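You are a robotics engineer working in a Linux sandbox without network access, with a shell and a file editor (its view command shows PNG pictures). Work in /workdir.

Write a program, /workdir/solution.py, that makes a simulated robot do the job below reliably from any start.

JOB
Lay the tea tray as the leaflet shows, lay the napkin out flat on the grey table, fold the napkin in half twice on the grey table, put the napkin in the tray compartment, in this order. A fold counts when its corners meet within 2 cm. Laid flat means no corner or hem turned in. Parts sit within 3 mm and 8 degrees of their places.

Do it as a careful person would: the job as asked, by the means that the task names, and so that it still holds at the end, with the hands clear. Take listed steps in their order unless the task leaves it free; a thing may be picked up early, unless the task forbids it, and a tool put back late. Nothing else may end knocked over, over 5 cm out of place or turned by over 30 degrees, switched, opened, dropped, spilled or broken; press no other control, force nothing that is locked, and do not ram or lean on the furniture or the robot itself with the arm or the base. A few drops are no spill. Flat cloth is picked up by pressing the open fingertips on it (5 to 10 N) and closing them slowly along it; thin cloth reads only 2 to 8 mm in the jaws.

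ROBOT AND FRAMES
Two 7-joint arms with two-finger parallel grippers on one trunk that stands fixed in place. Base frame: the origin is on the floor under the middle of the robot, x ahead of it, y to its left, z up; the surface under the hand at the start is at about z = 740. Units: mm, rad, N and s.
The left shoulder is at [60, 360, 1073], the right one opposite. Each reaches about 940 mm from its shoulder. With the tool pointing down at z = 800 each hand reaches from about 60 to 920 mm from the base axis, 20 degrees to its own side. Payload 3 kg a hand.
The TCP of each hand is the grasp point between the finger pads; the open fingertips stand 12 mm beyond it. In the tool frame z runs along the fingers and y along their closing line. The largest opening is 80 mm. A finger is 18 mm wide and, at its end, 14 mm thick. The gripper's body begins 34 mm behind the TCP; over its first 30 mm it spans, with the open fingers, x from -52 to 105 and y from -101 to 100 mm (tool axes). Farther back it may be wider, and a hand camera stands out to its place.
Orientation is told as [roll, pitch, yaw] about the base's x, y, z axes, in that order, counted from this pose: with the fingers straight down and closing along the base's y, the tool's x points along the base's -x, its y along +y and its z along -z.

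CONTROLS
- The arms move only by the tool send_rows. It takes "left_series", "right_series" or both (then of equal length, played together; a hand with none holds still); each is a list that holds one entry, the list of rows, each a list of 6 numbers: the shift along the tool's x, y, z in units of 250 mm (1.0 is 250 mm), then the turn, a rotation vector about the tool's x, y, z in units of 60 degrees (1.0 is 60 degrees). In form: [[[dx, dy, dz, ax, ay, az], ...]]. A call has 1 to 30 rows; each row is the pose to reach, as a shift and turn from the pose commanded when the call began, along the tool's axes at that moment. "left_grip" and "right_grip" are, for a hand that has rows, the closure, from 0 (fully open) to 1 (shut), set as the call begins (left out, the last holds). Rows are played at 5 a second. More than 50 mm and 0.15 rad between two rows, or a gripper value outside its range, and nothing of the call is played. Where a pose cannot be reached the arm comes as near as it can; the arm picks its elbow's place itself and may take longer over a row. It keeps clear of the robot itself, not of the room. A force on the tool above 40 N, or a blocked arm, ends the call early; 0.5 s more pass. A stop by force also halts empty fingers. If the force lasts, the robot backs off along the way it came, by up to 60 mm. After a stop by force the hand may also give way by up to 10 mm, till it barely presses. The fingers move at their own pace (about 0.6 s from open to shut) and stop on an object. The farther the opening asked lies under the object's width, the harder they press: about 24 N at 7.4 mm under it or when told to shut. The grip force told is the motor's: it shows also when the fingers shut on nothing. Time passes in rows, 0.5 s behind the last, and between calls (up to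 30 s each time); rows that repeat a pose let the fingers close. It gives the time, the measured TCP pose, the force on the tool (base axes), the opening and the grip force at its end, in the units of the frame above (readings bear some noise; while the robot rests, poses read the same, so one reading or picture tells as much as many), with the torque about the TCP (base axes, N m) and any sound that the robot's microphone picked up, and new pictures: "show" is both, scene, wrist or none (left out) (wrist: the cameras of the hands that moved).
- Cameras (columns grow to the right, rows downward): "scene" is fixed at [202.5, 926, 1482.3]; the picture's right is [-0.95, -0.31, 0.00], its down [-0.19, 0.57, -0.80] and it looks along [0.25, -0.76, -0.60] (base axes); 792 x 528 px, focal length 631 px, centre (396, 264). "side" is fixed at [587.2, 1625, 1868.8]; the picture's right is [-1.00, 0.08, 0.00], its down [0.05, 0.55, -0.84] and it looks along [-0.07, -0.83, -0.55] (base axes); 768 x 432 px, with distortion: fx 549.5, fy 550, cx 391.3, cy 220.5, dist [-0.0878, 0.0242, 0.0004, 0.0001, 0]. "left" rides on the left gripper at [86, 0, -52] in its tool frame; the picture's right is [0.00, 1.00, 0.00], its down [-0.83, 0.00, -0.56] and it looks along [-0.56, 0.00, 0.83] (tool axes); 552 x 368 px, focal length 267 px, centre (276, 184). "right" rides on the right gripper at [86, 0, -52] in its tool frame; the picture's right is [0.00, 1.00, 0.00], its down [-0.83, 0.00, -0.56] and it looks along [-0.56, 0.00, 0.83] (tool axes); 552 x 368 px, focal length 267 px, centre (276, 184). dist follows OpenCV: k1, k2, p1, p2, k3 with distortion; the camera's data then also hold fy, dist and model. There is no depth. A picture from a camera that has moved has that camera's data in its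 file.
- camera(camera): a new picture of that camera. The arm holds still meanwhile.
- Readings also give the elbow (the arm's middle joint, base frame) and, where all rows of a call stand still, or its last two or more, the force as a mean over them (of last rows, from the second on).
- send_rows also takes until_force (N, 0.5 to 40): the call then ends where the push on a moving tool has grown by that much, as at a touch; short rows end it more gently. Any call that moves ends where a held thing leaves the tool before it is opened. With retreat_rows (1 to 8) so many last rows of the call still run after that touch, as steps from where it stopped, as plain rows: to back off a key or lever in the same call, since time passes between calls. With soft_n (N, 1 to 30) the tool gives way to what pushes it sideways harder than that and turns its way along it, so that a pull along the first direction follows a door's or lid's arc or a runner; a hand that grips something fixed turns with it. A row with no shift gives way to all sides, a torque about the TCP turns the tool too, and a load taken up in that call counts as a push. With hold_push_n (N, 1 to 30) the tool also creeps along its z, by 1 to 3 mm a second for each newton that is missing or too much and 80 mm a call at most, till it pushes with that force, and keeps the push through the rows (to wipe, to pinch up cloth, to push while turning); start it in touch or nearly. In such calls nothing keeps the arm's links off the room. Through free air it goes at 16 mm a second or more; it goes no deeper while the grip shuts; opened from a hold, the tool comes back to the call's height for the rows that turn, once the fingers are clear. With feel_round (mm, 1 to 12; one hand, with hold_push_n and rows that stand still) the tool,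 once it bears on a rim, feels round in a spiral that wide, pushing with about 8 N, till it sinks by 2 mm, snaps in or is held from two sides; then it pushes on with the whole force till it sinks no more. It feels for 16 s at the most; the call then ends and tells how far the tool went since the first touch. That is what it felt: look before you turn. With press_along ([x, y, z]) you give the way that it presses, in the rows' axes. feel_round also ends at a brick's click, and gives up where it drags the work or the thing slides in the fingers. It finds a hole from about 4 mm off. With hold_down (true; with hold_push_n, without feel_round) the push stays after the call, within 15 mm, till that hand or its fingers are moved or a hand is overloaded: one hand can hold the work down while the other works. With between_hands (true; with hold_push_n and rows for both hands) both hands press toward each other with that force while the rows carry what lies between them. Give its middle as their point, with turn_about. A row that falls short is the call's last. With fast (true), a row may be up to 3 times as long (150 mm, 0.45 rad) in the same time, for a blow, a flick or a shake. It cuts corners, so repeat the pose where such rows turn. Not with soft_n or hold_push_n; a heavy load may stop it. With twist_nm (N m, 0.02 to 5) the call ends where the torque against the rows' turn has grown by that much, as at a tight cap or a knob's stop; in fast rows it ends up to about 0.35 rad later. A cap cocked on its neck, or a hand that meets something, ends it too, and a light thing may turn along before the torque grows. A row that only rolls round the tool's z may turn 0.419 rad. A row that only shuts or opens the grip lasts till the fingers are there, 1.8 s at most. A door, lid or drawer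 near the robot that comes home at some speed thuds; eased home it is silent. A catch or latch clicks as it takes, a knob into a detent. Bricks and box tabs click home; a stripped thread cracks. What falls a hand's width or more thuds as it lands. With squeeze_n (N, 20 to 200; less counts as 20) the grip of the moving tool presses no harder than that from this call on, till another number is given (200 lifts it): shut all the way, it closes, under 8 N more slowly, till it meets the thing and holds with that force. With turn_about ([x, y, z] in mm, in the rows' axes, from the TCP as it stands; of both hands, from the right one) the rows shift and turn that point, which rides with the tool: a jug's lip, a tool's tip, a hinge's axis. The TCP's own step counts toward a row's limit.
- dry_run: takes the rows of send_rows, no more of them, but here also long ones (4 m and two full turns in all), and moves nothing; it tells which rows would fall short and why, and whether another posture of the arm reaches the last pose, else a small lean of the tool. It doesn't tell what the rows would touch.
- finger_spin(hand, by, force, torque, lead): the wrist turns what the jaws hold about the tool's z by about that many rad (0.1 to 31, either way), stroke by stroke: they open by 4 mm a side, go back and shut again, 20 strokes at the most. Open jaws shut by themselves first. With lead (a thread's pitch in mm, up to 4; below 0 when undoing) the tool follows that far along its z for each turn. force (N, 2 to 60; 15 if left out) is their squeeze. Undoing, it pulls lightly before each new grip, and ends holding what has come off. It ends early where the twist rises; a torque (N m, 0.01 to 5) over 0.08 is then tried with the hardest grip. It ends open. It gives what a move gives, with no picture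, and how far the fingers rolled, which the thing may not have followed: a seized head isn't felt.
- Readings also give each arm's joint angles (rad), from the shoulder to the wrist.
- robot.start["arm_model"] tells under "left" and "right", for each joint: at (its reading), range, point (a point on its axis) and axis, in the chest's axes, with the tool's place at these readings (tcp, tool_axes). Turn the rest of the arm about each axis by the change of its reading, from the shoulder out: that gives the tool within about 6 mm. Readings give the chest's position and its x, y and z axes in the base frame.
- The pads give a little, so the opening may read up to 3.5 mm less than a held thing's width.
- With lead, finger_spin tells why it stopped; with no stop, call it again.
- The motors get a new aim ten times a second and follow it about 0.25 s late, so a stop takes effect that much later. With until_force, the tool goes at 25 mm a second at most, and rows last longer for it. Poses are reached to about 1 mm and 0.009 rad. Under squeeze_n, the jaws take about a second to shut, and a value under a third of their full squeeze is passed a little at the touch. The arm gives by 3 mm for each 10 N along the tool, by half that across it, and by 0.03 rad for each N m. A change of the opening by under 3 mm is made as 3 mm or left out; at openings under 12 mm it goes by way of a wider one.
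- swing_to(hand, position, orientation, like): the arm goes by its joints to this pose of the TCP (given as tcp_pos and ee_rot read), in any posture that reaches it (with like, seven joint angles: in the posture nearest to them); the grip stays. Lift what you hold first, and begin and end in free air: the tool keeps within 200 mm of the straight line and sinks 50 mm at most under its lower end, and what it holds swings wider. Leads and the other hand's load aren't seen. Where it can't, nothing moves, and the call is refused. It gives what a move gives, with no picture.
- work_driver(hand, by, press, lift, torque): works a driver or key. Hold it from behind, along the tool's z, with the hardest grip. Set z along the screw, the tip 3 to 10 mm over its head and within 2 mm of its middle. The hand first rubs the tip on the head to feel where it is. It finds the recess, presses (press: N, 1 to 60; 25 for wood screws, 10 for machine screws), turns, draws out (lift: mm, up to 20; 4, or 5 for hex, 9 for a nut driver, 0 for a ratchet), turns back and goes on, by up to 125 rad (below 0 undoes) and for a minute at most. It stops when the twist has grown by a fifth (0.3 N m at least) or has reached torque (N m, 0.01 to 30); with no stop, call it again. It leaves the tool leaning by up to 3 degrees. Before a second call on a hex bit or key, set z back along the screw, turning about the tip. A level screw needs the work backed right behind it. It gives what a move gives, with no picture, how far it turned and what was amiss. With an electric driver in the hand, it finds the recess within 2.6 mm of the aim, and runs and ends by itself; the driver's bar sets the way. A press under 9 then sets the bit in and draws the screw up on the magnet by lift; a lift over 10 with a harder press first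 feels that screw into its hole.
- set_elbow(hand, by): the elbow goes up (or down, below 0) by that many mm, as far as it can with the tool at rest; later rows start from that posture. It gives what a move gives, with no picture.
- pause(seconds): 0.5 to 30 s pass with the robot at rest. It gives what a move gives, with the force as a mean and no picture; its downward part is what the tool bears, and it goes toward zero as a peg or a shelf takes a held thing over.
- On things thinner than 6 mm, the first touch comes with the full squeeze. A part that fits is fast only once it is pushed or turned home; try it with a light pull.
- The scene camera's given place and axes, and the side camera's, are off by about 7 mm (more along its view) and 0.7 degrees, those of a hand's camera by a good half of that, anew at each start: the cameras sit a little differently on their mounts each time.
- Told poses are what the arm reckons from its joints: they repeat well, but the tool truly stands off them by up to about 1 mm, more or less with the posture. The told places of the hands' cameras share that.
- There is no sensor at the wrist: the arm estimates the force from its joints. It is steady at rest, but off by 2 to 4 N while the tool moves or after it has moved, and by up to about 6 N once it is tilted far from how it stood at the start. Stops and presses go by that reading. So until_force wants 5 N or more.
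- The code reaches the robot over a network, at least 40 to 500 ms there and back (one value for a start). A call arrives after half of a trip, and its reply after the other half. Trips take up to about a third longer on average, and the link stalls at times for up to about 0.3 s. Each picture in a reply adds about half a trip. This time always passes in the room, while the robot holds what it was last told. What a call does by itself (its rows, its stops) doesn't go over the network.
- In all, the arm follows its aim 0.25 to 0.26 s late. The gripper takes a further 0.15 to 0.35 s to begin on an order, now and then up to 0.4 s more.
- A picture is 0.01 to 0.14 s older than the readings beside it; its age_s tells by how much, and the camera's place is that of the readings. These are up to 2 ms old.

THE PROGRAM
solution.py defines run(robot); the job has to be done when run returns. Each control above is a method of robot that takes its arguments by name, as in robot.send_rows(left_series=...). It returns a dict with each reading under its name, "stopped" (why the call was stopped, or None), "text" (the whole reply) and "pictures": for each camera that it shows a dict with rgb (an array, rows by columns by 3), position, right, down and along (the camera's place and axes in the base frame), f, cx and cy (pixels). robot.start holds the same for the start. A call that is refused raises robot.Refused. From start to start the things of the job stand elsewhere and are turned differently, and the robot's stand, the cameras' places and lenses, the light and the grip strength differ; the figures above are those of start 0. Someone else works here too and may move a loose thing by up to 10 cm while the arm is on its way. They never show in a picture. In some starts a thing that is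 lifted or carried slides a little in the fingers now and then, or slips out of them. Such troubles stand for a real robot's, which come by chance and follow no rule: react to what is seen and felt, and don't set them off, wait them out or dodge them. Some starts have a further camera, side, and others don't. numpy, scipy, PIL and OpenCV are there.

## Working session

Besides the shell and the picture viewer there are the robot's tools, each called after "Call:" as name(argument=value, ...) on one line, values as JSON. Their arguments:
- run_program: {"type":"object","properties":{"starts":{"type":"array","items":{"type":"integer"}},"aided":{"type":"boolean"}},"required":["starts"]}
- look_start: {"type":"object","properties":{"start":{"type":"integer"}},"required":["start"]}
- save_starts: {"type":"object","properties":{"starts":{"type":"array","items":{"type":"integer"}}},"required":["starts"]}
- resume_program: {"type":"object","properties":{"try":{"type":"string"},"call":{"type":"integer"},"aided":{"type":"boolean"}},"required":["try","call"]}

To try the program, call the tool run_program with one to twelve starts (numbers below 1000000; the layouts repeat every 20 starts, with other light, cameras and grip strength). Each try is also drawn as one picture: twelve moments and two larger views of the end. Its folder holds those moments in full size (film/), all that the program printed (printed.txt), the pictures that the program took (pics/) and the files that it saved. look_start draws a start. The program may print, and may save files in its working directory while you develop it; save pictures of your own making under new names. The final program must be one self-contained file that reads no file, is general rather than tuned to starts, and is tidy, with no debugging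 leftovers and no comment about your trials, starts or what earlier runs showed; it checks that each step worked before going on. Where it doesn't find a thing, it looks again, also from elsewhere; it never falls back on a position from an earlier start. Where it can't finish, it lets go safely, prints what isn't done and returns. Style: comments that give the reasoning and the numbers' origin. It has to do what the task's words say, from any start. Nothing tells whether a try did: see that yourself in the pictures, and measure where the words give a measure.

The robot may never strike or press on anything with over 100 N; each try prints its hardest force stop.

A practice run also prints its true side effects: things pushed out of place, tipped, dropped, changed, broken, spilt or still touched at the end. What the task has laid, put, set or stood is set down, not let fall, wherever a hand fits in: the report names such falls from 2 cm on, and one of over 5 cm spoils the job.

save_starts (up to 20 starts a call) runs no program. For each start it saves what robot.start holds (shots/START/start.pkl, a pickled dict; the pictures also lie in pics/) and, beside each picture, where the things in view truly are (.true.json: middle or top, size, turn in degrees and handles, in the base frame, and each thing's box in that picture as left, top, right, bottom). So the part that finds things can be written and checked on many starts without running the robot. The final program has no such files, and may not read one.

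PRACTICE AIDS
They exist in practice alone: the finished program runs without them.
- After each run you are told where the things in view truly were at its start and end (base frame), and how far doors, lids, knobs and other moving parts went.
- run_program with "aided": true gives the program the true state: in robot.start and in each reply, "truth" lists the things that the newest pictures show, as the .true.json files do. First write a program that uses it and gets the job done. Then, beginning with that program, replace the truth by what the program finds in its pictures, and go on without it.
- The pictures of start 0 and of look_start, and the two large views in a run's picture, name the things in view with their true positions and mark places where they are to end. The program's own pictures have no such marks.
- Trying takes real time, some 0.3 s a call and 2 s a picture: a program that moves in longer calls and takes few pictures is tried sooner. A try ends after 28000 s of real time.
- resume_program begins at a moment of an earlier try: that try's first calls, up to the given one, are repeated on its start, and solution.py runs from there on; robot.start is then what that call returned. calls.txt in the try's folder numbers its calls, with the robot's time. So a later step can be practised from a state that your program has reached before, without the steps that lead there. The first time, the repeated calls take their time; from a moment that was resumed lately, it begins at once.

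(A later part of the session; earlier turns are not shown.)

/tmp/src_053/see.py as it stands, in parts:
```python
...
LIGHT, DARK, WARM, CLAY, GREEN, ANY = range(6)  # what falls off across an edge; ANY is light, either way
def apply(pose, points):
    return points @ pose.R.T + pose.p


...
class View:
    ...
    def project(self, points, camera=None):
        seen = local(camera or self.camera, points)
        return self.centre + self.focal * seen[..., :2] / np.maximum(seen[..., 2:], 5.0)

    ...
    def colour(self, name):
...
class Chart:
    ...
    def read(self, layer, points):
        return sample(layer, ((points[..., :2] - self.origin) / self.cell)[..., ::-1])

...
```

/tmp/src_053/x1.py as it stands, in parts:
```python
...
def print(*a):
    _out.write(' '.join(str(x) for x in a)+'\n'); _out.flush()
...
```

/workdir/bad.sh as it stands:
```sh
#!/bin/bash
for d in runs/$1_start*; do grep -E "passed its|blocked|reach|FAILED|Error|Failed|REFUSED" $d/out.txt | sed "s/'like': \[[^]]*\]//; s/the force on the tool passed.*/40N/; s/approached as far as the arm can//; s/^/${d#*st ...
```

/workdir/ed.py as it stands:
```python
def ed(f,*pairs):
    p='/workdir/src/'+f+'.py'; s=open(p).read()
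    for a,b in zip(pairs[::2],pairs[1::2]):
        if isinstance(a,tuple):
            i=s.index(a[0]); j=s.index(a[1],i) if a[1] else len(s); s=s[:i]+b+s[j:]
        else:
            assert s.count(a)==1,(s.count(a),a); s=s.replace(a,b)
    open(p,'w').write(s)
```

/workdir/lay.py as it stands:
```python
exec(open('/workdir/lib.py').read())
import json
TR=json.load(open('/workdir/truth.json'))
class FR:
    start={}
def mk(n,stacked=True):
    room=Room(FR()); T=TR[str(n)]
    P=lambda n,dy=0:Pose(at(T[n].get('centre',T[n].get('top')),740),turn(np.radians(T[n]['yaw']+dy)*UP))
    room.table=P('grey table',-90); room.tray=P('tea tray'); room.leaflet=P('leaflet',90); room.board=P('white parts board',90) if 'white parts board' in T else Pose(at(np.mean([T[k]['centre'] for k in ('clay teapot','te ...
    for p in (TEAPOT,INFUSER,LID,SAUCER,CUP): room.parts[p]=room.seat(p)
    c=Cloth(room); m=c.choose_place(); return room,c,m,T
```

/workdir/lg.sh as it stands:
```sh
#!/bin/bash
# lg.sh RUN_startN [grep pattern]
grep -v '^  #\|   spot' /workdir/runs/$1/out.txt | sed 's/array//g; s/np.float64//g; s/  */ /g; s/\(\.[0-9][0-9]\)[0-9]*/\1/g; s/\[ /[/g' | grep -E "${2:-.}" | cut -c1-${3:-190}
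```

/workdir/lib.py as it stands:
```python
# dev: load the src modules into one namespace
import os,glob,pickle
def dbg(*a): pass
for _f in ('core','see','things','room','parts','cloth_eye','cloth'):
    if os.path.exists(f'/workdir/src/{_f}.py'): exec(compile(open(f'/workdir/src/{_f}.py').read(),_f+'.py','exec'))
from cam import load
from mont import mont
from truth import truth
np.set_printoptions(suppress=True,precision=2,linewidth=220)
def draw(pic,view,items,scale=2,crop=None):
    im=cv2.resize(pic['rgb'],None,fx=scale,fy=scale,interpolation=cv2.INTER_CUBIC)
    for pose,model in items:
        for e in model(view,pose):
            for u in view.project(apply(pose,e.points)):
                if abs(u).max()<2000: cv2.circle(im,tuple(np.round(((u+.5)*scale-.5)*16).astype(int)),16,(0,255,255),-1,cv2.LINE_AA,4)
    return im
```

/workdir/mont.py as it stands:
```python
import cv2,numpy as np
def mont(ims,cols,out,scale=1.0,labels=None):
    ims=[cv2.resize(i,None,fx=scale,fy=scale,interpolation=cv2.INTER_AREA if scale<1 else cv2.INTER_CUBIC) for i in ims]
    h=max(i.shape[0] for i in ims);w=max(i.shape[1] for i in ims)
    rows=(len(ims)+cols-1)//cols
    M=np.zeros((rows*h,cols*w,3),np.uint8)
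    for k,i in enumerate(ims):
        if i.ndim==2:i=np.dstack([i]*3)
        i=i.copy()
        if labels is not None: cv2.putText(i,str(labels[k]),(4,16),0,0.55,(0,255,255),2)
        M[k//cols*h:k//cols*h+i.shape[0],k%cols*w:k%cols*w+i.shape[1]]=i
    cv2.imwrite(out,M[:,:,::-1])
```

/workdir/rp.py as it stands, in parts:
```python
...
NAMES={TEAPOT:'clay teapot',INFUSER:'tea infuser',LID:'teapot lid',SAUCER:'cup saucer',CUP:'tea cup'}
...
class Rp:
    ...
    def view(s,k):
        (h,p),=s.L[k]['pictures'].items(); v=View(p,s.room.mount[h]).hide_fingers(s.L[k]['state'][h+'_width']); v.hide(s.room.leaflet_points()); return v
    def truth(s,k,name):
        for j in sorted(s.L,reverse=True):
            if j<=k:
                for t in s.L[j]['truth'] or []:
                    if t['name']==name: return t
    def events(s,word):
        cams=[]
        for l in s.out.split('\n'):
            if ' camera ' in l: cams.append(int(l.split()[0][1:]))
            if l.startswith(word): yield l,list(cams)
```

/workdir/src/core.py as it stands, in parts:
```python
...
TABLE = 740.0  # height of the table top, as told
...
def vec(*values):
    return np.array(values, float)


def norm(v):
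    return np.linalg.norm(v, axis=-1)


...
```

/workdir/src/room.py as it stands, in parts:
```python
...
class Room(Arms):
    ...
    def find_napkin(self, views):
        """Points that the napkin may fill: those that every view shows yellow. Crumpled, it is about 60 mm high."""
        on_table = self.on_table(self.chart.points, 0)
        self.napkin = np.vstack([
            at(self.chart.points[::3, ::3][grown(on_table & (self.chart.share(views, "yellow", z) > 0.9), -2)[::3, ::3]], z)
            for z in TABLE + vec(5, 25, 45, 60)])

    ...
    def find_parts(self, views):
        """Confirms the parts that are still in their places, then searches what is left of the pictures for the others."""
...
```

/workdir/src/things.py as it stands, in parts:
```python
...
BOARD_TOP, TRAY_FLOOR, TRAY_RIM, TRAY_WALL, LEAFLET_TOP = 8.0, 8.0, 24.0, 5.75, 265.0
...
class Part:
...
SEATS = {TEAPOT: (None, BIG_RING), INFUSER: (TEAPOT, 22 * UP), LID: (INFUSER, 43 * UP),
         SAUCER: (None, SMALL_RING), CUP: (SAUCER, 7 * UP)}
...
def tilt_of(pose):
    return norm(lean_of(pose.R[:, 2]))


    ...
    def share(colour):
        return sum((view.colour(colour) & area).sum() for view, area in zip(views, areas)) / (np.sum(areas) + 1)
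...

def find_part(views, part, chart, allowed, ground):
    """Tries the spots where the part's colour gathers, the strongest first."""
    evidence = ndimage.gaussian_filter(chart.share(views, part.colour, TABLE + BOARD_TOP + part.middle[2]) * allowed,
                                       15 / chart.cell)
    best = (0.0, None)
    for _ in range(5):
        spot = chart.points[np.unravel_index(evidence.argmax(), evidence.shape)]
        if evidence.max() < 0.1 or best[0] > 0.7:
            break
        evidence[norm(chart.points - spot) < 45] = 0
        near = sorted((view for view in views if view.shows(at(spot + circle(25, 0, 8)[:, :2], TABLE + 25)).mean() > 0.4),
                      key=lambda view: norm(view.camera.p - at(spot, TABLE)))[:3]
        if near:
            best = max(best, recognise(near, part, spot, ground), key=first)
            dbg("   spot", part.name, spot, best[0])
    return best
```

```bash
cd /workdir && cat src/see.py
```

```text
# ---------------------------------------------------------------- pictures

# The hand camera as told: its place in the tool frame, and its right, down and viewing axes.
CAMERA_PITCH = 0.596
CAMERA = Pose(vec(86, 0, -52), turn([0, -CAMERA_PITCH, 0]) @ turn(np.pi / 2 * UP))
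LIGHT, DARK, WARM, CLAY, GREEN, ANY = range(6)  # what falls off across an edge; ANY is light, either way


def apply(pose, points):
    return points @ pose.R.T + pose.p


def local(pose, points):
    return (points - pose.p) @ pose.R


def compose(a, b):
    return Pose(apply(a, b.p), a.R @ b.R)


def inverse(pose):
    return Pose(-pose.p @ pose.R, pose.R.T)


def nudged(pose, change):
    """The pose shifted and turned by six numbers along its own axes."""
    return compose(pose, Pose(change[:3], turn(change[3:])))


def box(*spans):
    return np.array(list(itertools.product(*spans)), float)


def sample(image, pixels, outside=0.0):
    flat = pixels.reshape(-1, 2)[:, ::-1].T
    return ndimage.map_coordinates(image, flat, np.float32, order=1, cval=outside).reshape(pixels.shape[:-1])


def disc(radius):
    return cv2.getStructuringElement(cv2.MORPH_ELLIPSE, (2 * radius + 1,) * 2)


def grown(mask, by):
    operation = cv2.dilate if by > 0 else cv2.erode
    return operation(mask.astype(np.uint8), disc(abs(by))) > 0


def white_balanced(rgb):
    """Takes the colour cast out: the commonest nearly grey colour is the grey table."""
    image = cv2.GaussianBlur(rgb.astype(np.float32), (0, 0), 0.7) + 1
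    pixels = image[::4, ::4].reshape(-1, 3)
    tints = np.log(pixels / pixels[:, 1:2])[pixels[:, 1] >= np.percentile(pixels[:, 1], 25)]
    cast = vec(0.04, 0, -0.04)
    for reach in (0.25, 0.12, 0.06):
        near = norm(tints - cast) < reach
        if near.mean() > 0.03:
            cast = np.median(tints[near], 0)
    return image / np.exp(cast).astype(np.float32)


class View:
    """A hand camera's picture, with its colours sorted and its pose corrected by `mount`."""

    def __init__(self, picture, mount):
        axes = np.column_stack([picture["right"], picture["down"], picture["along"]])
        self.told = Pose(vec(*picture["position"]), Rotation.from_matrix(axes).as_matrix())
        self.picture = picture
        self.tool = compose(self.told, inverse(CAMERA))
        self.camera = nudged(self.told, mount)
        self.focal, self.centre = picture["f"], vec(picture["cx"], picture["cy"]) - 0.5
        r, g, b = cv2.split(white_balanced(picture["rgb"]))
        light = (r + g + b) / 3
        # The dark channel counts the tray's wood as light; the clay channel gives nothing for wood or grey.
        # Colour comes out about half as sharp as light, hence the doubling.
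        self.channels = (light, b - 2 * r, 2 * (r - b), 2 * (r - 2.2 * g + 1.2 * b), 2 * (g - r), light)
        self.shape = light.shape
        # Between red (0) and yellow (1), clay lies at 0.2, the tray's wood at 0.44 and the napkin at 0.67.
        self.hue = (g - b) / np.maximum(r - b, 1)
        self.saturation = (r - b) / (r + 12)
        self.greenness = (g - r) / (g + 12)
        self.clear = np.ones(self.shape, bool)

    def project(self, points, camera=None):
        seen = local(camera or self.camera, points)
        return self.centre + self.focal * seen[..., :2] / np.maximum(seen[..., 2:], 5.0)

    def on_level(self, pixels, z):
        rays = at((pixels - self.centre) / self.focal, 1.0) @ self.camera.R.T
        return self.camera.p + rays * (z - self.camera.p[2]) / np.minimum(rays[..., 2:], -0.02)

    def covered_by(self, points):
        mask, ahead = np.zeros(self.shape, np.uint8), points[local(self.camera, points)[:, 2] > 10]
        if len(ahead):
            cv2.fillConvexPoly(mask, cv2.convexHull(np.round(self.project(ahead)).astype(np.int32)), 1)
        return mask > 0

    def hide(self, points):
        self.clear &= ~grown(self.covered_by(points), 3)

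    def hide_fingers(self, opening):
        tip = box((-9.5, 9.5), (0, 14.5), (-6.5, 12))
        shank = np.vstack([box((-9.5, 9.5), (4, 14.5), [-6]), box((-11, 11), (8, 27), (-22, -45))])
        for piece, side in itertools.product((tip, shank), (-1, 1)):
            self.hide(apply(self.tool, (piece + vec(0, opening / 2, 0)) * vec(1, side, 1)))
        return self

    def shows(self, points):
        return sample(self.clear, self.project(points)) > 0.99

    def colour(self, name):
        if name == "green":
            return self.clear & (self.greenness > 0.09)
        if name == "grey":
            return self.clear & (self.saturation < 0.27) & (self.greenness < 0.07)
        if name == "black":
            surround = cv2.morphologyEx(self.channels[DARK], cv2.MORPH_OPEN, np.ones((201, 201), np.uint8))
            return self.colour("grey") & (self.channels[DARK] > 0.6 * surround)
        if name == "steel":
            # Steel mirrors the grey table and shows only by its sharp lights and darks.
            contrast = cv2.morphologyEx(np.log(self.channels[LIGHT]), cv2.MORPH_GRADIENT, disc(3))
            return grown(self.colour("grey"), -5) & (contrast > 0.25)
        low, high, least = {"clay": (-0.2, 0.32, 0.28), "wood": (0.32, 0.55, 0.27), "yellow": (0.55, 0.95, 0.3)}[name]
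        tinted = self.clear & (self.hue > low) & (self.hue < high)
        mask = tinted & (self.saturation > least)
        if name == "yellow":  # where two pale stripes cross, the napkin's saturation is down to 0.12
            mask |= tinted & grown(mask, 6) & (self.saturation > np.maximum(0.35 * cv2.dilate(self.saturation, disc(2)), 0.07))
        return mask


# ---------------------------------------------------------------- fitting models to edges

# Points of a model's edges in its own frame, for each the direction in the picture
# in which its channel falls off, and that channel.
Edges = namedtuple("Edges", "points normals channel")


def edges_of(view, pose, points, tangents, outward, channel):
    """Edges from points along curves; `outward` tells the side on which the channel is lower."""
    pixels, ahead, out = (view.project(apply(pose, p)) for p in (points, points + tangents, points + outward))
    normals = across(unit(ahead - pixels))
    return Edges(points, normals * np.sign(np.sum(normals * (out - pixels), -1))[:, None], channel)


def line_edges(view, pose, a, b, outward, channel, count):
    points = a + np.linspace(0.06, 0.94, count)[:, None] * (b - a)
    return edges_of(view, pose, points, unit(b - a), outward, channel)


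def circle(radius, z, count=48):
    return at(radius * heading(np.arange(count) * 2 * np.pi / count), z)


def circle_edges(view, pose, centre, radius, outward, channel):
    spokes = circle(1.0, 0.0, 36)
    return edges_of(view, pose, centre + radius * spokes, np.cross(UP, spokes), outward * spokes, channel)


def fall_off(view, edges, pixels, offsets, over=1.5):
    """How far the edges' channel falls within `over` px at each of `offsets` along the normals, and if that is in view."""
    spots = pixels[..., None, :] + offsets[:, None] * edges.normals[:, None, :]
    half = over / 2 * edges.normals[:, None, :]
    image = view.channels[edges.channel]
    fall = sample(image, spots - half, np.nan) - sample(image, spots + half, np.nan)
    visible = np.isfinite(fall) & (sample(view.clear, spots) > 0.5)
    fall = np.where(visible, fall, 0.0)
    return (abs(fall) if edges.channel == ANY else fall), visible


def scan(views, pose, model, shifts, over=4.0):
    """Tries the model at each of `shifts` from `pose`; gives the best score (0 to 1) and pose."""
    score, count = np.zeros(len(shifts)), np.zeros(len(shifts))
    for view in views:
        for edges in model(view, pose):
            pixels = view.project(apply(pose, edges.points) + shifts[:, None])
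            fall, visible = fall_off(view, edges, pixels, np.zeros(1), over)
            score += (fall / (abs(fall) + 10)).sum((1, 2))
            count += (0.25 + 0.75 * visible).sum((1, 2))  # what is out of sight counts a little against it
    best = np.argmax(score / count)
    return score[best] / count[best], shifted(pose, shifts[best])


def find_edges(view, pose, edges, reach):
    """The nearest clear edge within `reach` px of each model point: its pixel and a weight."""
    pixels = view.project(apply(pose, edges.points))
    offsets = np.arange(-reach - 0.5, reach + 0.6, 0.5)
    fall, visible = fall_off(view, edges, pixels, offsets)
    before, here, after = fall[:, :-2], fall[:, 1:-1], fall[:, 2:]
    peaks = (here > before) & (here >= after) & visible[:, :-2] & visible[:, 2:]
    merit = np.where(peaks, np.sqrt(np.maximum(here, 0)) * np.exp(-0.7 * (offsets[1:-1] / reach) ** 2), 0)
    best = np.arange(len(pixels)), merit.argmax(1)
    between_samples = 0.25 * (before[best] - after[best]) / np.minimum((before - 2 * here + after)[best], -1e-6)
    found = pixels + (offsets[1:-1][best[1]] + np.clip(between_samples, -0.25, 0.25))[:, None] * edges.normals
    # Grain makes steps of up to 2 grey levels.
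    return found, np.clip((here[best] - 2) / 5, 0, 1) * (merit[best] > 0) * visible[:, len(offsets) // 2]


def edge_misfit(views, poses, model, reach):
    """Matches a model to each view; gives a function from new poses and cameras to the misses in px."""
    matches = []
    for view, pose in zip(views, poses):
        groups = [(edges.points, edges.normals, *find_edges(view, pose, edges, reach)) for edges in model(view, pose)]
        matches.append([np.concatenate(column) for column in zip(*groups)])

    def misses(new_poses, cameras):
        return np.concatenate([
            weight * np.sum((view.project(apply(pose, points), camera) - found) * normals, -1)
            for view, pose, camera, (points, normals, found, weight) in zip(views, new_poses, cameras, matches)])
    return misses


def solve(misses, start, spread, reach):
    """Robust least squares of `misses`, with each unknown expected within its `spread` of zero."""
    softness = 0.2 + 0.2 * reach

    def cost(x):
        miss = misses(x * spread) / softness
        return np.concatenate([softness * np.sign(miss) * np.sqrt(np.log1p(miss ** 2)), x])
    return least_squares(cost, start / spread, method="lm", max_nfev=25 * len(start), ftol=1e-5).x * spread


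def fit(views, pose, model, spread, reaches):
    """The pose near `pose` at which the model's edges lie on those of the pictures."""
    change = np.zeros(6)
    for reach in reaches:
        misses = edge_misfit(views, [nudged(pose, change)] * len(views), model, reach)
        change = solve(lambda x: misses([nudged(pose, x)] * len(views), [view.camera for view in views]),
                       change, spread, reach)
    return nudged(pose, change)


def agreement(views, pose, model):
    """The share of the model's visible edges that the pictures bear out, and the share that is visible."""
    borne, shown = [], []
    for view in views:
        for edges in model(view, pose):
            points = apply(pose, edges.points)
            slack = 0.9 + 0.5 * view.focal / norm(pose.p - view.camera.p)  # about a pixel, and half a mm
            found, weight = find_edges(view, pose, edges, round(slack) + 2)
            borne.append(weight * (norm(found - view.project(points)) < slack))
            shown.append(view.shows(points))
    borne, shown = np.concatenate(borne), np.concatenate(shown)
    return borne[shown].sum() / max(shown.sum(), 20), shown.mean()


# ---------------------------------------------------------------- the table from above


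class Chart:
    """A grid over part of the table, on which pictures are laid as if seen from straight above."""

    def __init__(self, middle, half, cell):
        self.origin, self.cell = middle[:2] - half, cell
        self.points = np.stack(np.meshgrid(*map(np.arange, self.origin, middle[:2] + half, [cell] * 2), indexing="ij"), -1)

    def lay(self, view, image, z):
        """The picture at the level z; nan where the camera did not see that."""
        return sample(np.where(view.clear, image, np.nan), view.project(at(self.points, z)), np.nan)

    def share(self, views, colour, z):
        """The share of the views that show this colour, of those that show the place."""
        return mean_seen([self.lay(view, view.colour(colour), z) for view in views])

    def read(self, layer, points):
        return sample(layer, ((points[..., :2] - self.origin) / self.cell)[..., ::-1])

    def slopes(self, views, z):
        """For each view, the relative rise of the light from cell to cell."""
        return np.array([np.stack(np.gradient(np.log(self.lay(view, view.channels[LIGHT], z))), -1) for view in views])

    def around(self, layer, offsets):
        """For each cell, the mean of the layer at these offsets from it."""
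        cells = np.round(offsets[:, :2] / self.cell).astype(int)
        reach = abs(cells).max(0)
        kernel = np.zeros(2 * reach + 1, np.float32)
        kernel[tuple((cells + reach).T)] = 1
        return cv2.filter2D(layer.astype(np.float32), -1, kernel / kernel.sum(), borderType=cv2.BORDER_CONSTANT)

    def rising(self, slopes, way):
        """Where the light rises sharply in the direction `way`, to within a cell; shadows' flanks stay under 2%."""
        rise = mean_seen(np.clip((slopes @ way[:2].astype(np.float32) - 0.02) / 0.04, 0, 1))
        return cv2.dilate(rise, disc(1))

    def outline(self, slopes, half, R):
        """How well each cell suits as the middle of a bright rectangle; the root favours evidence on every side."""
        return np.mean([np.sqrt(0.01 + self.around(self.rising(slopes, -R @ outward), np.linspace(*ends, 200) @ R.T))
                        for outward, _, ends in sides(half)], 0)

    def best_pose(self, score, degrees):
        """The level pose, turned by one of `degrees`, at which the layer score(rotation) is highest."""
        found = []
        for R in (turn(np.radians(angle) * UP) for angle in degrees):
            layer = score(R)
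            best = np.unravel_index(layer.argmax(), layer.shape)
            found.append((layer[best], Pose(at(self.points[best], TABLE), R)))
        return best_of(found)


def sides(half):
    """For each side of a rectangle: its outward direction, its distance from the middle and its two ends."""
    for outward in circle(1.0, 0.0, 4).round():
        middle, along = outward * at(half, 0), np.cross(UP, outward) * at(half, 0)
        yield outward, norm(middle), np.array([middle - along, middle + along])


def grid(half, step):
    """Points that fill a level rectangle, at most `step` apart."""
    return box(*(np.linspace(-h, h, 2 * int(np.ceil(h / step)) + 1) for h in half), [0])


def outside(pose, half, points):
    """How far points lie outside a level rectangle; below zero within it."""
    beyond = abs(local(pose, at(points, pose.p[2]))[..., :2]) - half
    return norm(np.maximum(beyond, 0)) + np.minimum(beyond.max(-1), 0)


def mean_seen(layers):
    return np.nansum(layers, 0) / np.maximum(np.isfinite(layers).sum(0), 1)


def first(entry):
    return entry[0]


def best_of(scored):
    return max(scored, key=first)[1]
```

```bash
cd /workdir && cat shown.py; for n in 43 52 58 49 53 47 40 44 54; do echo -n "$n: "; ./lg.sh 122_start$n 'FOUND (saucer|infuser)' 60 | head -2 | tr '\n' ' '; grep -B12 -m1 "^TRAY" runs/122_start$n/out.txt | grep "camera {'camera': 'left" | tail -1 | cut -c1-8; done
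```

```text
# shown.py COLS SCALE RUN_startN:call,call ...  -> v/a.jpg   (pictures by call number)
import sys,pickle
from mont import *
ims=[];lab=[]
for a in sys.argv[3:]:
    run,calls=a.split(':'); L=pickle.load(open('/workdir/runs/'+run.replace('_','_start')+'/log.pkl','rb'))
    for c in calls.split(','):
        for n,r in L:
            k=int(n.split()[0][1:])
            if c[0].isalpha():
                if not n.split(' ',1)[1].startswith(c): continue
                c0=True
            else: c0=False
            if c0 or ('-' in c and int(c.split('-')[0])<=k<=int(c.split('-')[1])) or ('-' not in c and k==int(c)):
                cam,p=list(r['pictures'].items())[0];im=p['rgb']
                im=im[::-1,::-1] if cam in('left','right') else cv2.resize(im,(552,368),interpolation=cv2.INTER_AREA)
                ims.append(np.ascontiguousarray(im));lab.append(f'{run} {cam} {n}')
mont(ims,int(sys.argv[1]),'v/a.jpg',float(sys.argv[2]),lab)
43: FOUND saucer 0.37 @[624 -339 756] err[263.6 -721.9 -0.3] t44 FOUND infuser 0.79 @[360 388 776] err[-103.9 45.1 2.9] t33.2   #21 ca
52: FOUND saucer 0.41 @[265 -209 753] err[-144.7 -613.9 -2.9] t2 FOUND infuser 0.87 @[413 405 777] err[-152.2 -188.5 12.7] t1   #21 ca
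58: FOUND saucer 0.38 @[270 -213 757] err[-145.1 -568.9 1. ] t24 FOUND infuser 0.87 @[466 487 773] err[-2. -0.1 0.2] t0.0/0   #21 ca
49: FOUND saucer 0.34 @[259 232 750] err[-135.1 -143.6 -6.2] t16 FOUND infuser 0.80 @[401 380 772] err[-103.5 -114.4 -1.5] t0   #21 ca
53: FOUND saucer 0.03 @[770 -278 753] err[450.6 -546.4 -3.1] t31 FOUND infuser 0.74 @[330 284 779] err[-12.3 95.8 5.7] t20.2/   #21 ca
47: FOUND saucer 0.00 @[656 462 754] err[336.5 5.4 -1.7] t0.0/0 FOUND infuser 0.90 @[472 407 775] err[1.7 -0.4 2.5] t0.0/0   #21 ca
40: FOUND saucer 0.41 @[269 -210 759] err[-102.9 -572.2 4.5] t25 FOUND infuser 0.78 @[495 493 773] err[-2.2 12.7 -0. ] t45.7/   #21 ca
44: FOUND saucer 0.88 @[318 388 755] err[-1.2 -0. -0.6] t0.0/0 FOUND infuser 0.91 @[433 509 776] err[-0.5 -0.5 3.3] t0.0/0   #21 ca
54: FOUND saucer 0.33 @[641 -327 751] err[284.4 -710.4 -5.3] t15 FOUND infuser 0.74 @[366 385 769] err[-68.8 -65.9 -4. ] t0.0   #21 ca
```

```bash
cd /workdir && python3 shown.py 3 0.9 122_43:21 122_53:21 122_47:21 122_44:21 122_58:21 122_49:21
```

```text
(no output)
```

View /workdir/v/a.jpg

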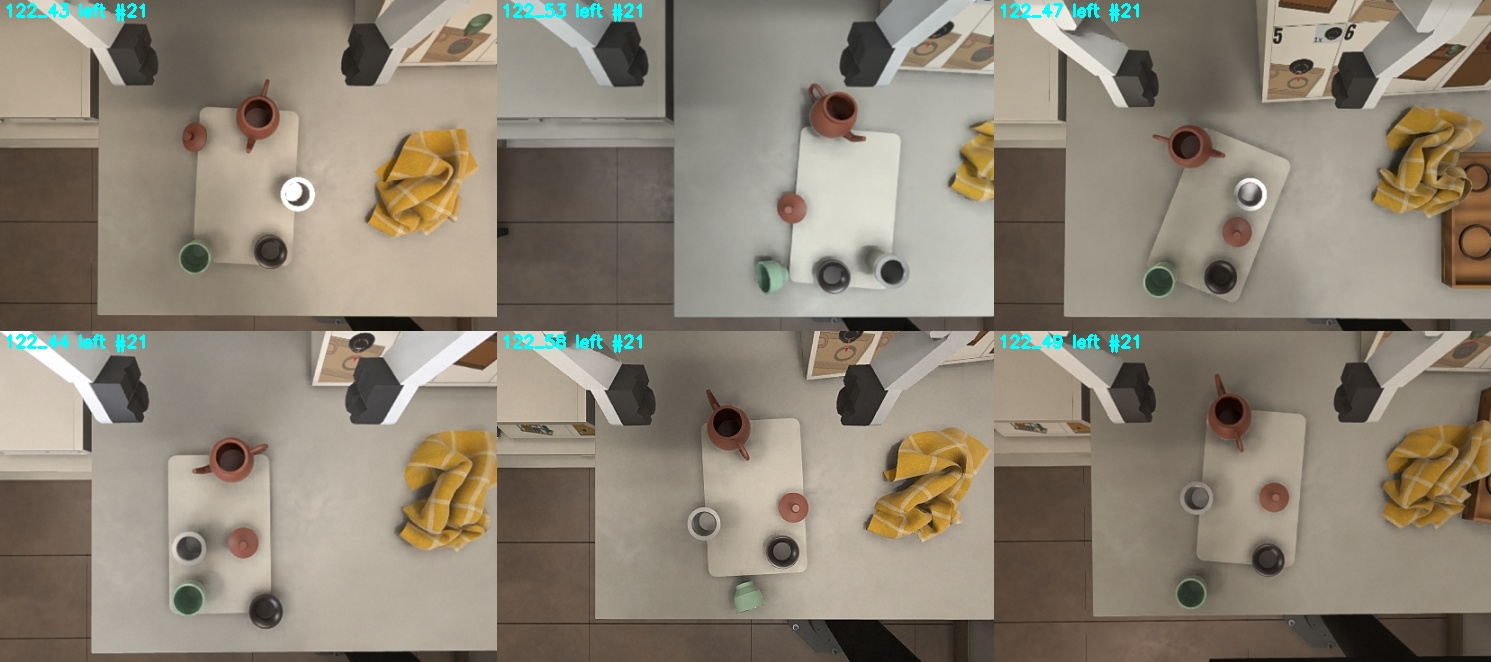

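```bash
cd /workdir && grep -m8 "spot saucer" runs/122_start43/out.txt; diff <(sed -n '/def colour/,/return mask/p' /tmp/src_053/see.py) <(sed -n '/def colour/,/return mask/p' src/see.py); diff <(grep "self.channels =" /tmp/src_053/see.py) <(grep "self.channels =" src/see.py); cat > /tmp/t.py <<'EOF'
exec(open('/workdir/rp.py').read())
from mont import *
ims=[]
for n in (43,53,44):
    r=Rp('122',n); v=r.view(21); m=v.colour('black'); im=v.picture['rgb'].copy(); im[m]=(0,0,255); ims.append(im)
    t=r.truth(21,'cup saucer'); px=v.project(vec(*t['centre'])).astype(int)
    sur=cv2.morphologyEx(v.channels[DARK], cv2.MORPH_OPEN, np.ones((201, 201), np.uint8))
    print(n,px,v.channels[DARK][px[1],px[0]-14:px[0]+15:4],sur[px[1],px[0]])
mont(ims,3,'v/a.jpg',0.8,['']*3)
EOF
PYTHONPATH=/workdir python3 /tmp/t.py
```

```text
   spot saucer [ 678. -397.] 0.0114
   spot saucer [ 747. -412.] 0.0114
   spot saucer [657. 527.] 0.114
   spot saucer [702. 536.] 0.114
   spot saucer [ 651. -361.] 0.374
   spot saucer [657. 527.] 0.129
   spot saucer [ 681. -397.] 0.129
   spot saucer [ 753. -418.] 0.129Traceback (most recent call last):
  File "/tmp/t.py", line 1, in <module>
    exec(open('/workdir/rp.py').read())
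    ~~~~^^^^^^^^^^^^^^^^^^^^^^^^^^^^^^^
  File "<string>", line 1, in <module>
  File "<string>", line 1, in <module>
  File "<string>", line 5, in <module>
  File "core.py", line 4, in <module>
    for n in (43,53,44):
    ^^^^^^^^^^
ModuleNotFoundError: No module named 'cv2'
```

```bash
cd /workdir && echo $PYTHONPATH; cat > py <<'EOF'
#!/bin/bash
PYTHONPATH=$PYTHONPATH:/workdir python3 "$@"
EOF
chmod +x py; ./py /tmp/t.py; diff /tmp/src_053/see.py src/see.py
```

```text
43 [250  89] [-59.87 -49.24 -68.14 -66.88 -64.47 -60.53 -55.93 -43.3 ] -165.86932
53 [178  63] [-56.11 -51.37 -78.07 -82.92 -85.63 -88.85 -85.62 -53.41] -219.84344
44 [256  58] [-59.93 -53.15 -56.57 -54.72 -54.56 -50.5  -44.01 -43.79] -199.52682
```

View /workdir/v/a.jpg

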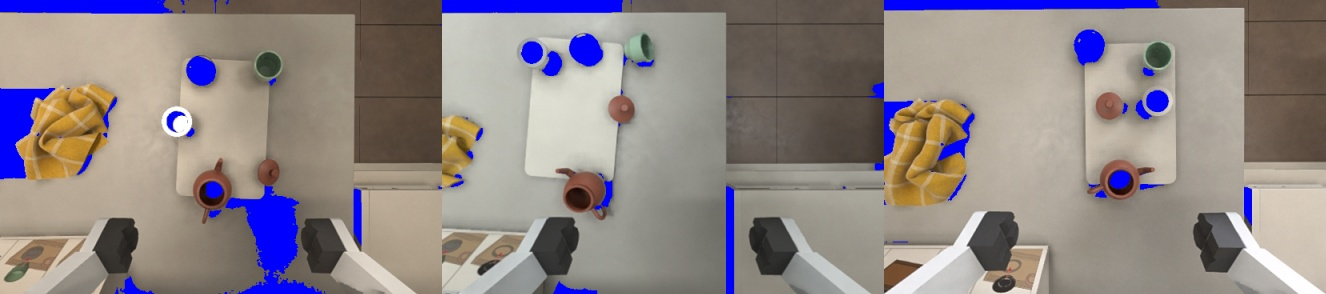

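```bash
cd /workdir && rm py; cat > /tmp/p.py <<'EOF'
from ed import ed
ed('see',
'''            return self.colour("grey") & (self.channels[DARK] > 0.6 * surround)''',
'''            usual = np.percentile(self.channels[DARK], 35)  # glare must not make the table beside it count as black
            return self.colour("grey") & (self.channels[DARK] > 0.6 * np.maximum(surround, usual))''')
ed('things',
('    evidence = ndimage.gaussian_filter(chart.share','    best = (0.0, None)'),
'''    share = chart.share(views, part.colour, TABLE + BOARD_TOP + part.middle[2]) * allowed
    # A patch about 50 mm across counts for more than a wide area, such as a shadow.
    evidence = ndimage.gaussian_filter(share, 15 / chart.cell) - 0.8 * ndimage.gaussian_filter(share, 45 / chart.cell)
''')
EOF
python3 /tmp/p.py; cat > regfind.py <<'EOF'
# regfind.py RUN... : first overview of every start, offline
exec(open('/workdir/rp.py').read())
import sys,glob
from multiprocessing import Pool
def one(d):
    run,n=d.split('/')[-1].split('_start'); r=Rp(run,int(n)); room=r.room
    l,c=next(r.events('TRAY')); views=[r.view(k) for k in c[-2:]]; sc={}
    fp=find_part
    def spy(views,part,*a):
        s=fp(views,part,*a); sc[part]=s[0]; return s
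    globals()['find_part']=spy
    room.find_napkin(views); room.find_parts(views); o=''
    globals()['find_part']=fp
    for p in SEATS:
        t=r.T[NAMES[p]]; q=room.parts.get(p)
        e=norm(apply(q,p.middle)[:2]-t['centre'][:2]) if q else 999
        o+=' %s %.2f e%d t%d/%d%s'%(p.name[:3],sc[p],e,np.degrees(tilt_of(q)) if q else -1,t['tilt'],' <<<' if e>15 else '')
    return run+'_'+n+o
with Pool(2) as P:
    for o in P.imap(one,[d for a in sys.argv[1:] for d in sorted(glob.glob('/workdir/runs/%s*'%a.replace('_','_start')))]): print(o)
EOF
cat lay.py | head -12; time python3 regfind.py 122 053
```

```text
exec(open('/workdir/lib.py').read())
import json
TR=json.load(open('/workdir/truth.json'))
class FR:
    start={}
def mk(n,stacked=True):
    room=Room(FR()); T=TR[str(n)]
    P=lambda n,dy=0:Pose(at(T[n].get('centre',T[n].get('top')),740),turn(np.radians(T[n]['yaw']+dy)*UP))
    room.table=P('grey table',-90); room.tray=P('tea tray'); room.leaflet=P('leaflet',90); room.board=P('white parts board',90) if 'white parts board' in T else Pose(at(np.mean([T[k]['centre'] for k in ('clay teapot','tea infuser','teapot lid','cup saucer','tea cup')],0),740),np.eye(3))
    for p in (TEAPOT,INFUSER,LID,SAUCER,CUP): room.parts[p]=room.seat(p)
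    c=Cloth(room); m=c.choose_place(); return room,c,m,Tmultiprocessing.pool.RemoteTraceback: 
"""
Traceback (most recent call last):
  File "/workdir/regfind.py", line 12, in one
    room.find_napkin(views); room.find_parts(views); o=''
                             ~~~~~~~~~~~~~~~^^^^^^^
  File "room.py", line 193, in find_parts
NameError: name 'off' is not defined
"""

The above exception was the direct cause of the following exception:

Traceback (most recent call last):
  File "/workdir/regfind.py", line 20, in <module>
    for o in P.imap(one,[d for a in sys.argv[1:] for d in sorted(glob.glob('/workdir/runs/%s*'%a.replace('_','_start')))]): print(o)
             ~~~~~~^^^^^^^^^^^^^^^^^^^^^^^^^^^^^^^^^^^^^^^^^^^^^^^^^^^^^^^^^^^^^^^^^^^^^^^^^^^^^^^^^^^^^^^^^^^^^^^^^^^^^^^
NameError: name 'off' is not defined

real	0m1.830s
user	0m2.649s
sys	0m0.681s
```

```bash
cd /workdir && echo "off=lambda *a:''" >> rp.py; time python3 regfind.py 122 053 2>&1 | tail -26
```

```text
122_40 tea 0.86 e2 t0/0 inf 0.85 e1 t0/0 lid 1.00 e0 t0/0 sau 0.94 e0 t16/18 cup 1.00 e1 t0/0
122_43 tea 0.86 e1 t0/0 inf 0.60 e184 t76/0 <<< lid 0.74 e5 t152/26 sau 0.96 e1 t0/0 cup 0.88 e1 t0/0
122_44 tea 0.94 e0 t0/0 inf 0.95 e1 t0/0 lid 0.94 e1 t0/0 sau 0.88 e1 t0/0 cup 0.92 e2 t0/0
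122_47 tea 0.94 e1 t0/0 inf 0.88 e1 t0/0 lid 0.88 e0 t0/0 sau 0.81 e1 t0/0 cup 0.94 e1 t0/0
122_49 tea 1.00 e1 t0/0 inf 0.91 e1 t0/0 lid 0.99 e0 t0/0 sau 0.99 e0 t0/0 cup 0.93 e1 t0/0
122_51 tea 0.89 e1 t17/17 inf 0.44 e999 t-1/0 <<< lid 0.74 e6 t154/24 sau 0.95 e1 t0/0 cup 0.89 e3 t0/0
122_52 tea 0.92 e1 t0/0 inf 0.61 e12 t125/80 lid 0.97 e1 t0/0 sau 0.98 e1 t0/0 cup 1.00 e1 t63/65
122_53 tea 0.94 e1 t13/14 inf 0.90 e1 t0/0 lid 0.74 e6 t149/25 sau 0.97 e1 t0/0 cup 0.96 e1 t64/65
122_54 tea 1.00 e1 t13/13 inf 0.63 e12 t34/0 lid 0.86 e2 t0/0 sau 0.95 e1 t0/0 cup 1.00 e2 t68/67
122_55 tea 1.00 e1 t0/0 inf 0.75 e2 t0/0 lid 0.74 e7 t152/27 sau 0.76 e2 t0/0 cup 0.92 e1 t0/0
122_56 tea 0.80 e1 t0/0 inf 0.75 e11 t82/80 lid 0.99 e1 t0/0 sau 0.88 e5 t164/16 cup 0.91 e2 t0/0
122_58 tea 0.96 e1 t0/0 inf 0.87 e2 t0/0 lid 1.00 e2 t0/0 sau 0.96 e1 t0/0 cup 1.00 e2 t64/65
053_0 tea 0.92 e2 t0/0 inf 0.80 e12 t42/0 lid 1.00 e0 t0/0 sau 0.88 e5 t164/18 cup 0.99 e0 t0/0
053_12 tea 0.99 e2 t0/0 inf 0.70 e6 t82/80 lid 1.00 e2 t0/0 sau 0.97 e3 t0/0 cup 0.95 e1 t64/65
053_16 tea 0.97 e1 t0/0 inf 0.72 e17 t78/80 <<< lid 1.00 e0 t0/0 sau 0.85 e1 t15/16 cup 0.89 e1 t0/0
053_21 tea 0.87 e3 t0/0 inf 0.97 e1 t0/0 lid 0.96 e1 t0/0 sau 0.70 e1 t171/20 cup 0.96 e1 t0/0
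053_26 tea 0.80 e4 t0/0 inf 0.83 e1 t0/0 lid 0.85 e0 t0/0 sau 0.96 e1 t0/0 cup 1.00 e1 t0/0
053_28 tea 0.86 e4 t0/0 inf 0.90 e1 t4/0 lid 1.00 e3 t0/0 sau 0.95 e3 t0/0 cup 1.00 e2 t0/0
053_30 tea 0.89 e2 t0/0 inf 0.96 e1 t0/0 lid 0.94 e0 t0/0 sau 0.82 e0 t20/21 cup 0.91 e1 t0/0
053_31 tea 0.93 e2 t17/17 inf 0.48 e3 t9/0 lid 0.74 e0 t125/24 sau 0.98 e2 t0/0 cup 0.90 e1 t0/0
053_35 tea 0.89 e1 t0/0 inf 0.78 e0 t0/0 lid 0.74 e6 t151/27 sau 0.81 e3 t172/0 cup 0.97 e1 t0/0
053_5 tea 0.82 e1 t0/0 inf 0.92 e1 t0/0 lid 0.93 e1 t0/0 sau 0.60 e7 t19/23 cup 0.98 e2 t0/0
053_7 tea 1.00 e2 t0/0 inf 0.86 e1 t0/0 lid 1.00 e1 t0/0 sau 0.86 e2 t0/0 cup 0.95 e1 t0/0
053_9 tea 0.99 e4 t0/0 inf 0.91 e2 t0/0 lid 0.99 e3 t0/0 sau 0.98 e3 t0/0 cup 0.96 e2 t0/0
real	0m35.679s
user	1m4.351s
sys	0m4.845s
```

```bash
cd /workdir && ./lg.sh 122_start58 'infuser|FAILED' 130 | sed -n 2,8p; for n in 47 40 56 51 55 44; do echo == $n; grep -B1 -E "passed its|blocked" runs/122_start$n/out.txt | grep -v '^--' | sed "s/'like': \[[^]]*\]//; s/the force on the tool passed.*/40N/" | cut -c1-210 | head -4; done; ./lg.sh 122_start47 'INSPECT|PLAN' 130 | sed -n 7,14p;
```

```text
INSPECT left infuser 0 @[466 487 773] err[-2. -0.1 0.2] t0.0/0
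FAILED it is no longer where it was seen
FOUND infuser 0.58 @[755 286 764] err[286.9 -201.4 -9.2] t82.5/0
INSPECT left infuser 0.55 @[768 223 763] err[300.1 -263.7 -10.1] t78.5/0
PLAN infuser ('left', ([342., 134., 740.])) 6.03 ((-1.80), ([-0.2, -0.7]), (0.60))
FAILED it is not where the fingers came to take it
INSPECT left infuser 0.61 @[800 117 761] err[331.7 -369.8 -12. ] t79.5/0
== 47
FOUND saucer 0.48 @[ 318 -474  768] err[  -1.6 -931.2   12.2] t17.9/0
  #238 swing_to {'hand': 'right', }  R[479.0,-455.3,1025.1][-0.02,0.38,0.27] w80.0 F[0.9,7.6,0.9] t371.9 stopped (right hand): 40N
  #239 send_rows {'right_grip': 0.0}  R[472.1,-455.7,1019.0][-0.01,0.37,0.3] w80.0 F[-0.3,0.6,-1.8] t373.1 stopped in row 3 (right hand): 40N
  #240 swing_to {'hand': 'right', }  R[462.9,-461.8,1013.8][-0.07,0.37,0.38] w80.0 F[0.0,3.3,0.1] t374.2 stopped (right hand): 40N
== 40
NEAR 0 0.624 [-1.9 -0.8 -0.1]
  #140 send_rows {'until_force': 8}  L[505.6,398.3,762.7][-0.0,-0.33,-2.76] w66.7 F[0.9,1.6,1.0] t226.5 stopped in row 3 (left hand): 40N
  #381 swing_to {'hand': 'right', }  R[522.6,-519.5,904.7][-0.03,0.05,0.77] w80.0 F[9.8,20.3,1.1] t723.6   rt949 cpu2.6
  #382 send_rows {'right_grip': 0.0}  R[522.7,-520.4,905.8][-0.04,0.07,0.77] w80.0 F[1.9,0.8,0.1] t724.8 stopped in row 3 (right hand): 40N
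== 56
  #428 send_rows {'hold_push_n': 6}  L[366.6,136.7,754.0][0.0,-0.0,-1.57] w0.0 F[-0.33,-0.2,5.97] R[338.5,4.6,754.6][-0.01,-0.14,1.56] w0.0 F[0.24,-1.41,6.05] t660.7   rt790 
  #429 send_rows {'hold_push_n': 6}  L[352.7,158.7,754.1][-0.0,0.0,-1.7] w0.0 F[0.0,-0.2,2.2] R[322.6,-34.7,753.4][0.0,-0.13,1.54] w0.0 F[0.6,0.7,-0.2] t662.4 stopped in row 5 (right hand): 40N
  #486 send_rows {'hold_push_n': 6}  L[619.7,182.7,753.5][-0.0,-0.0,0.0] w0.0 F[-0.9,1.03,5.05] R[626.3,-59.7,754.3][0.0,-0.13,-0.53] w0.0 F[-0.03,-1.17,5.99] t756.0   rt899 
  #487 send_rows {'hold_push_n': 6}  L[626.2,183.7,753.7][-0.0,0.0,-0.0] w0.0 F[-0.7,-1.3,1.8] R[626.1,-102.9,752.8][0.0,-0.13,-0.55] w0.0 F[1.6,-0.4,0.9] t757.7 stopped in row 5 (right hand): 40N
== 51
  #856 send_rows {'hold_push_n': 6}  L[621.3,321.0,753.9][0.0,-0.0,-1.57] w0.0 F[0.21,-0.45,5.82] R[614.2,41.0,754.4][-0.0,0.12,1.04] w0.0 F[-0.22,0.01,5.57] t1693.4   rt1866 
  #857 send_rows {'hold_push_n': 6}  L[620.8,338.8,752.3][-0.0,0.0,-1.57] w0.0 F[-0.6,0.0,3.0] R[614.5,22.7,754.7][0.01,0.13,1.04] w0.0 F[-0.9,-0.4,-3.5] t1694.9 stopped in row 2 (left hand): 40N
== 55
  #541 send_rows   R[460.5,48.8,838.3][0.0,0.0,1.05] w80.0 F[-0.7,0.7,0.4] t1035.5   rt1145 
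  #542 send_rows {'left_grip': 1.0, 'right_grip': 1.0}  L[430.0,327.1,760.3][-0.0,0.01,-1.04] w0.0 F[-1.2,1.2,0.6] R[460.7,48.8,760.6][0.0,0.0,1.05] w0.0 F[-1.4,0.0,1.6] t1037.9 stopped in row 6 (left hand): 40
== 44
  #433 send_rows {'hold_push_n': 15.0}  L[473.1,191.7,755.4][0.0,-0.28,-1.11] w54.1 F[0.87,-0.7,15.67] R[538.1,63.7,754.7][-0.0,-0.13,2.03] w54.1 F[-2.49,-3.4,14.23] t807.9   rt828 
  #434 send_rows {'right_grip': 0.725, 'left_grip': 0.725, 'hold_push_n': 15.0}  L[473.3,192.2,755.3][-0.0,-0.27,-1.11] w21.2 F[-0.1,0.0,7.6] R[538.4,64.1,754.8][0.0,-0.12,2.03] w32.2 F[-0.8,0.4,0.7] t809.4 sto
INSPECT right infuser 0.69 @[342 158 765] err[-0. 0.3 -0.1] t0.0/0
PLAN infuser ('right', None) 9.67 ((1.96), ([0., -0.]), (0.10))
INSPECT left lid 0.86 @[399 428 764] err[1. -0.9 0.9] t0.0/0
PLAN lid ('left', ([342., 158., 740.])) 9.89 ((-0.62), ([0.1, -0.1]), (0.02))
INSPECT left lid 0.83 @[492 441 764] err[0.4 -0.7 0.8] t0.0/0
PLAN lid ('left', ([342., 158., 740.])) 9.88 ((-0.75), ([0.1, -0.1]), (0.09))
INSPECT right lid 0.87 @[342 158 756] err[-0.2 0.5 0.9] t0.0/0
PLAN lid ('right', None) 9.94 ((2.44), ([-0., -0.]), (0.59))
```

```bash
cd /workdir && for n in 53 54 56 51 55 44 40 47; do echo == $n; ./lg.sh 122_start$n 'INSPECT|FAILED|STAGE' 150 | sed 's/INSPECT //; s/@\[[^]]*\] //; s/FAILED it/F/; s/left/L/; s/right/R/; s/\.[0-9]\([] ]\)/\1/g' | awk '/STAGE/{exit} NR<16{printf "%s | ",$0}' | cut -c1-700; echo; done
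```

```text
== 53
L teapot 0.99 err[-2. 0. 0] y34.7/35 t14.1/14 | R teapot 0.99 err[0 0 0] y-48.7/-49 t0.0/0 | L infuser 0.83 err[-1 -0 0] t0.0/0 | L lid 0.88 err[-2 -0 0] t24.6/25 | R lid 0.89 err[1 0 0] t0.0/0 | R saucer 0.15 err[56 -609. 1] t33.6/0 | F is no longer where it was seen | R saucer 0.19 err[191 -388 -1] t42.3/0 | F is no longer where it was seen | R saucer 0.18 err[243 -574 -1] t67.2/0 | F is no longer where it was seen | R saucer 0.14 err[190 -387 0] t37.2/0 | F is no longer where it was seen | R saucer 0.11 err[188 -391 4] t28.0/0 | F is no longer where it was seen | 

== 54
L teapot 1 err[-1 0 0] y45.2/45 t13.2/13 | R teapot 0.97 err[0 -0 -0] y52.1/52 t0.0/0 | L infuser 0.85 err[-1 0 0] t0.0/0 | R infuser 0.67 err[0. -0 -0] t0.0/0 | L lid 0 err[-1 -0 1] t0.0/0 | R lid 0.88 err[0 -0 0] t0.0/0 | L saucer 0.87 err[-0 -0 0] t0.0/0 | R saucer 0.66 err[0 -1 0] t0.0/0 | L cup 1 err[-1 0 -0] t67.1/67 | R cup 0.88 err[-0 -0 -0] t0.0/0 | R cup 0.75 err[-0 -1 1. ] t6.8/6 | 

== 56
L teapot 0.95 err[-0 -0 0] y-77.3/-78 t0.0/0 | R teapot 0.94 err[0 -0 -1] y-122.6/-123 t0.0/0 | L infuser 0.74 err[-1 -1. 0] t81.3/80 | R infuser 0.67 err[0 -1 -0] t0.0/0 | L lid 0.95 err[-0 0. 0] t0.0/0 | R lid 0.85 err[-0 -0 -0] t0.0/0 | L saucer 0.88 err[-0 -0 0] t15.2/16 | R saucer 0.61 err[0 -1 -0] t0.0/0 | L cup 0.91 err[-1 -0 0] t0.0/0 | R cup 0.90 err[-0 -0 -1. ] t0.0/0 | 

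== 51
L teapot 0.98 err[-1 -0 0] y76.9/77 t17.7/17 | R teapot 0.98 err[-0 -0 -0] y81.1/81 t0.0/0 | L infuser 0.62 err[-211 -130 7. ] t166.7/0 | F is not where the fingers came to take it | L infuser 0.62 err[-212 -130 4] t156.6/0 | F is not where the fingers came to take it | L infuser 0.59 err[-211 -129 0] t164.7/0 | F is not where the fingers came to take it | L infuser 0.82 err[-1 -0 -0] t0.0/0 | R infuser 0.72 err[-0 -0. -0] t0.0/0 | L lid 0.86 err[-1 0 -0] t23.2/24 | L saucer 0.92 err[-2. -0 -0] t0.0/0 | R saucer 0.71 err[-0 0 0] t0.0/0 | R saucer 0.73 err[0 0 -0] t8.6/0 | L cup 0.93 err[-1 -0 0] t0.0/0 | 

== 55
L teapot 0.99 err[-1 1 0] y1.2/1 t0.0/0 | F is not where the fingers came to take it | L teapot 0.99 err[-1 1 0] y-0.7/-1 t0.0/0 | R teapot 0.99 err[0 -0 -0] y-39.6/-40 t0.0/0 | L infuser 0.84 err[-0 1 -0. ] t0.0/0 | F slipped out of the fingers | L infuser 0.82 err[-0 1 -0] t0.0/0 | R infuser 0.65 err[-0 -0 -0] t0.0/0 | L lid 0.88 err[-0 0 0] t25.8/26 | R lid 0.89 err[-0. -0 0] t0.0/0 | F slipped out of the fingers | R lid 0.93 err[-0 -1 0] t0.0/0 | L saucer 0.99 err[-0 2. 0] t0.0/0 | R saucer 0.86 err[-0 -0 -0] t0.0/0 | L cup 0.93 err[-0 1 0] t0.0/0 | 

== 44
L teapot 0.99 err[-0 -0 0] y-69.7/-70 t0.0/0 | R teapot 0.98 err[1 -0 -0] y127.8/128 t0.0/0 | L infuser 0.75 err[-1 -0. 0] t0.0/0 | R infuser 0.63 err[0 0 -1] t0.0/0 | L lid 0.90 err[-1 -0 0] t0.0/0 | R lid 0.84 err[0 -0 0] t0.0/0 | L saucer 0.92 err[-1 -0 0] t0.0/0 | R saucer 0.69 err[0 -0 -0] t0.0/0 | L cup 0.92 err[-1 -0 0] t0.0/0 | R cup 0.93 err[0 -0 -0] t0.0/0 | R cup 0.77 err[0 -1 0] t6.9/6 | 

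== 40
L teapot 0.83 err[0 1. 0] y6.2/-172 t0.0/0 | R teapot 0.95 err[-0 -0 -0] y110.0/110 t0.0/0 | L infuser 0.63 err[-0 1 0] t0.0/0 | R infuser 0.65 err[-0 -0 -0] t0.0/0 | L lid 0.88 err[-0 1 -11] t179.2/0 | F is not where the fingers came to take it | L lid 0.88 err[-0 1 -11] t179.1/0 | R lid 0.90 err[0 -1 0] t0.0/0 | L saucer 0.12 err[164 -191 0] t21.4/17 | F is no longer where it was seen | L saucer 0.21 err[402 -18 -4] t162.6/17 | F is no longer where it was seen | L saucer 0.26 err[391 -9 6. ] t146.1/17 | F is no longer where it was seen | L saucer 0.22 err[394 -13 2] t147.6/17 | 

== 47
L teapot 0.99 err[-0 -0 0] y74.5/75 t0.0/0 | R teapot 0.93 err[0. 0 0] y70.1/70 t0.0/0 | L infuser 0.73 err[1 -0 -0] t0.0/0 | R infuser 0.69 err[-0. 0 -0] t0.0/0 | L lid 0.86 err[1. -0 0] t0.0/0 | F is not where the fingers came to take it | L lid 0.83 err[0 -0 0] t0.0/0 | R lid 0.87 err[-0 0 0] t0.0/0 | R saucer 0.39 err[204 -379. 4. ] t26.0/0 | F is no longer where it was seen | FAILED the R hand does not get to its goal | R saucer 0.44 err[201 -374 3] t34.2/0 | F is no longer where it was seen | R saucer 0.36 err[189. -379 0] t20.7/0 | F is no longer where it was seen | 
```

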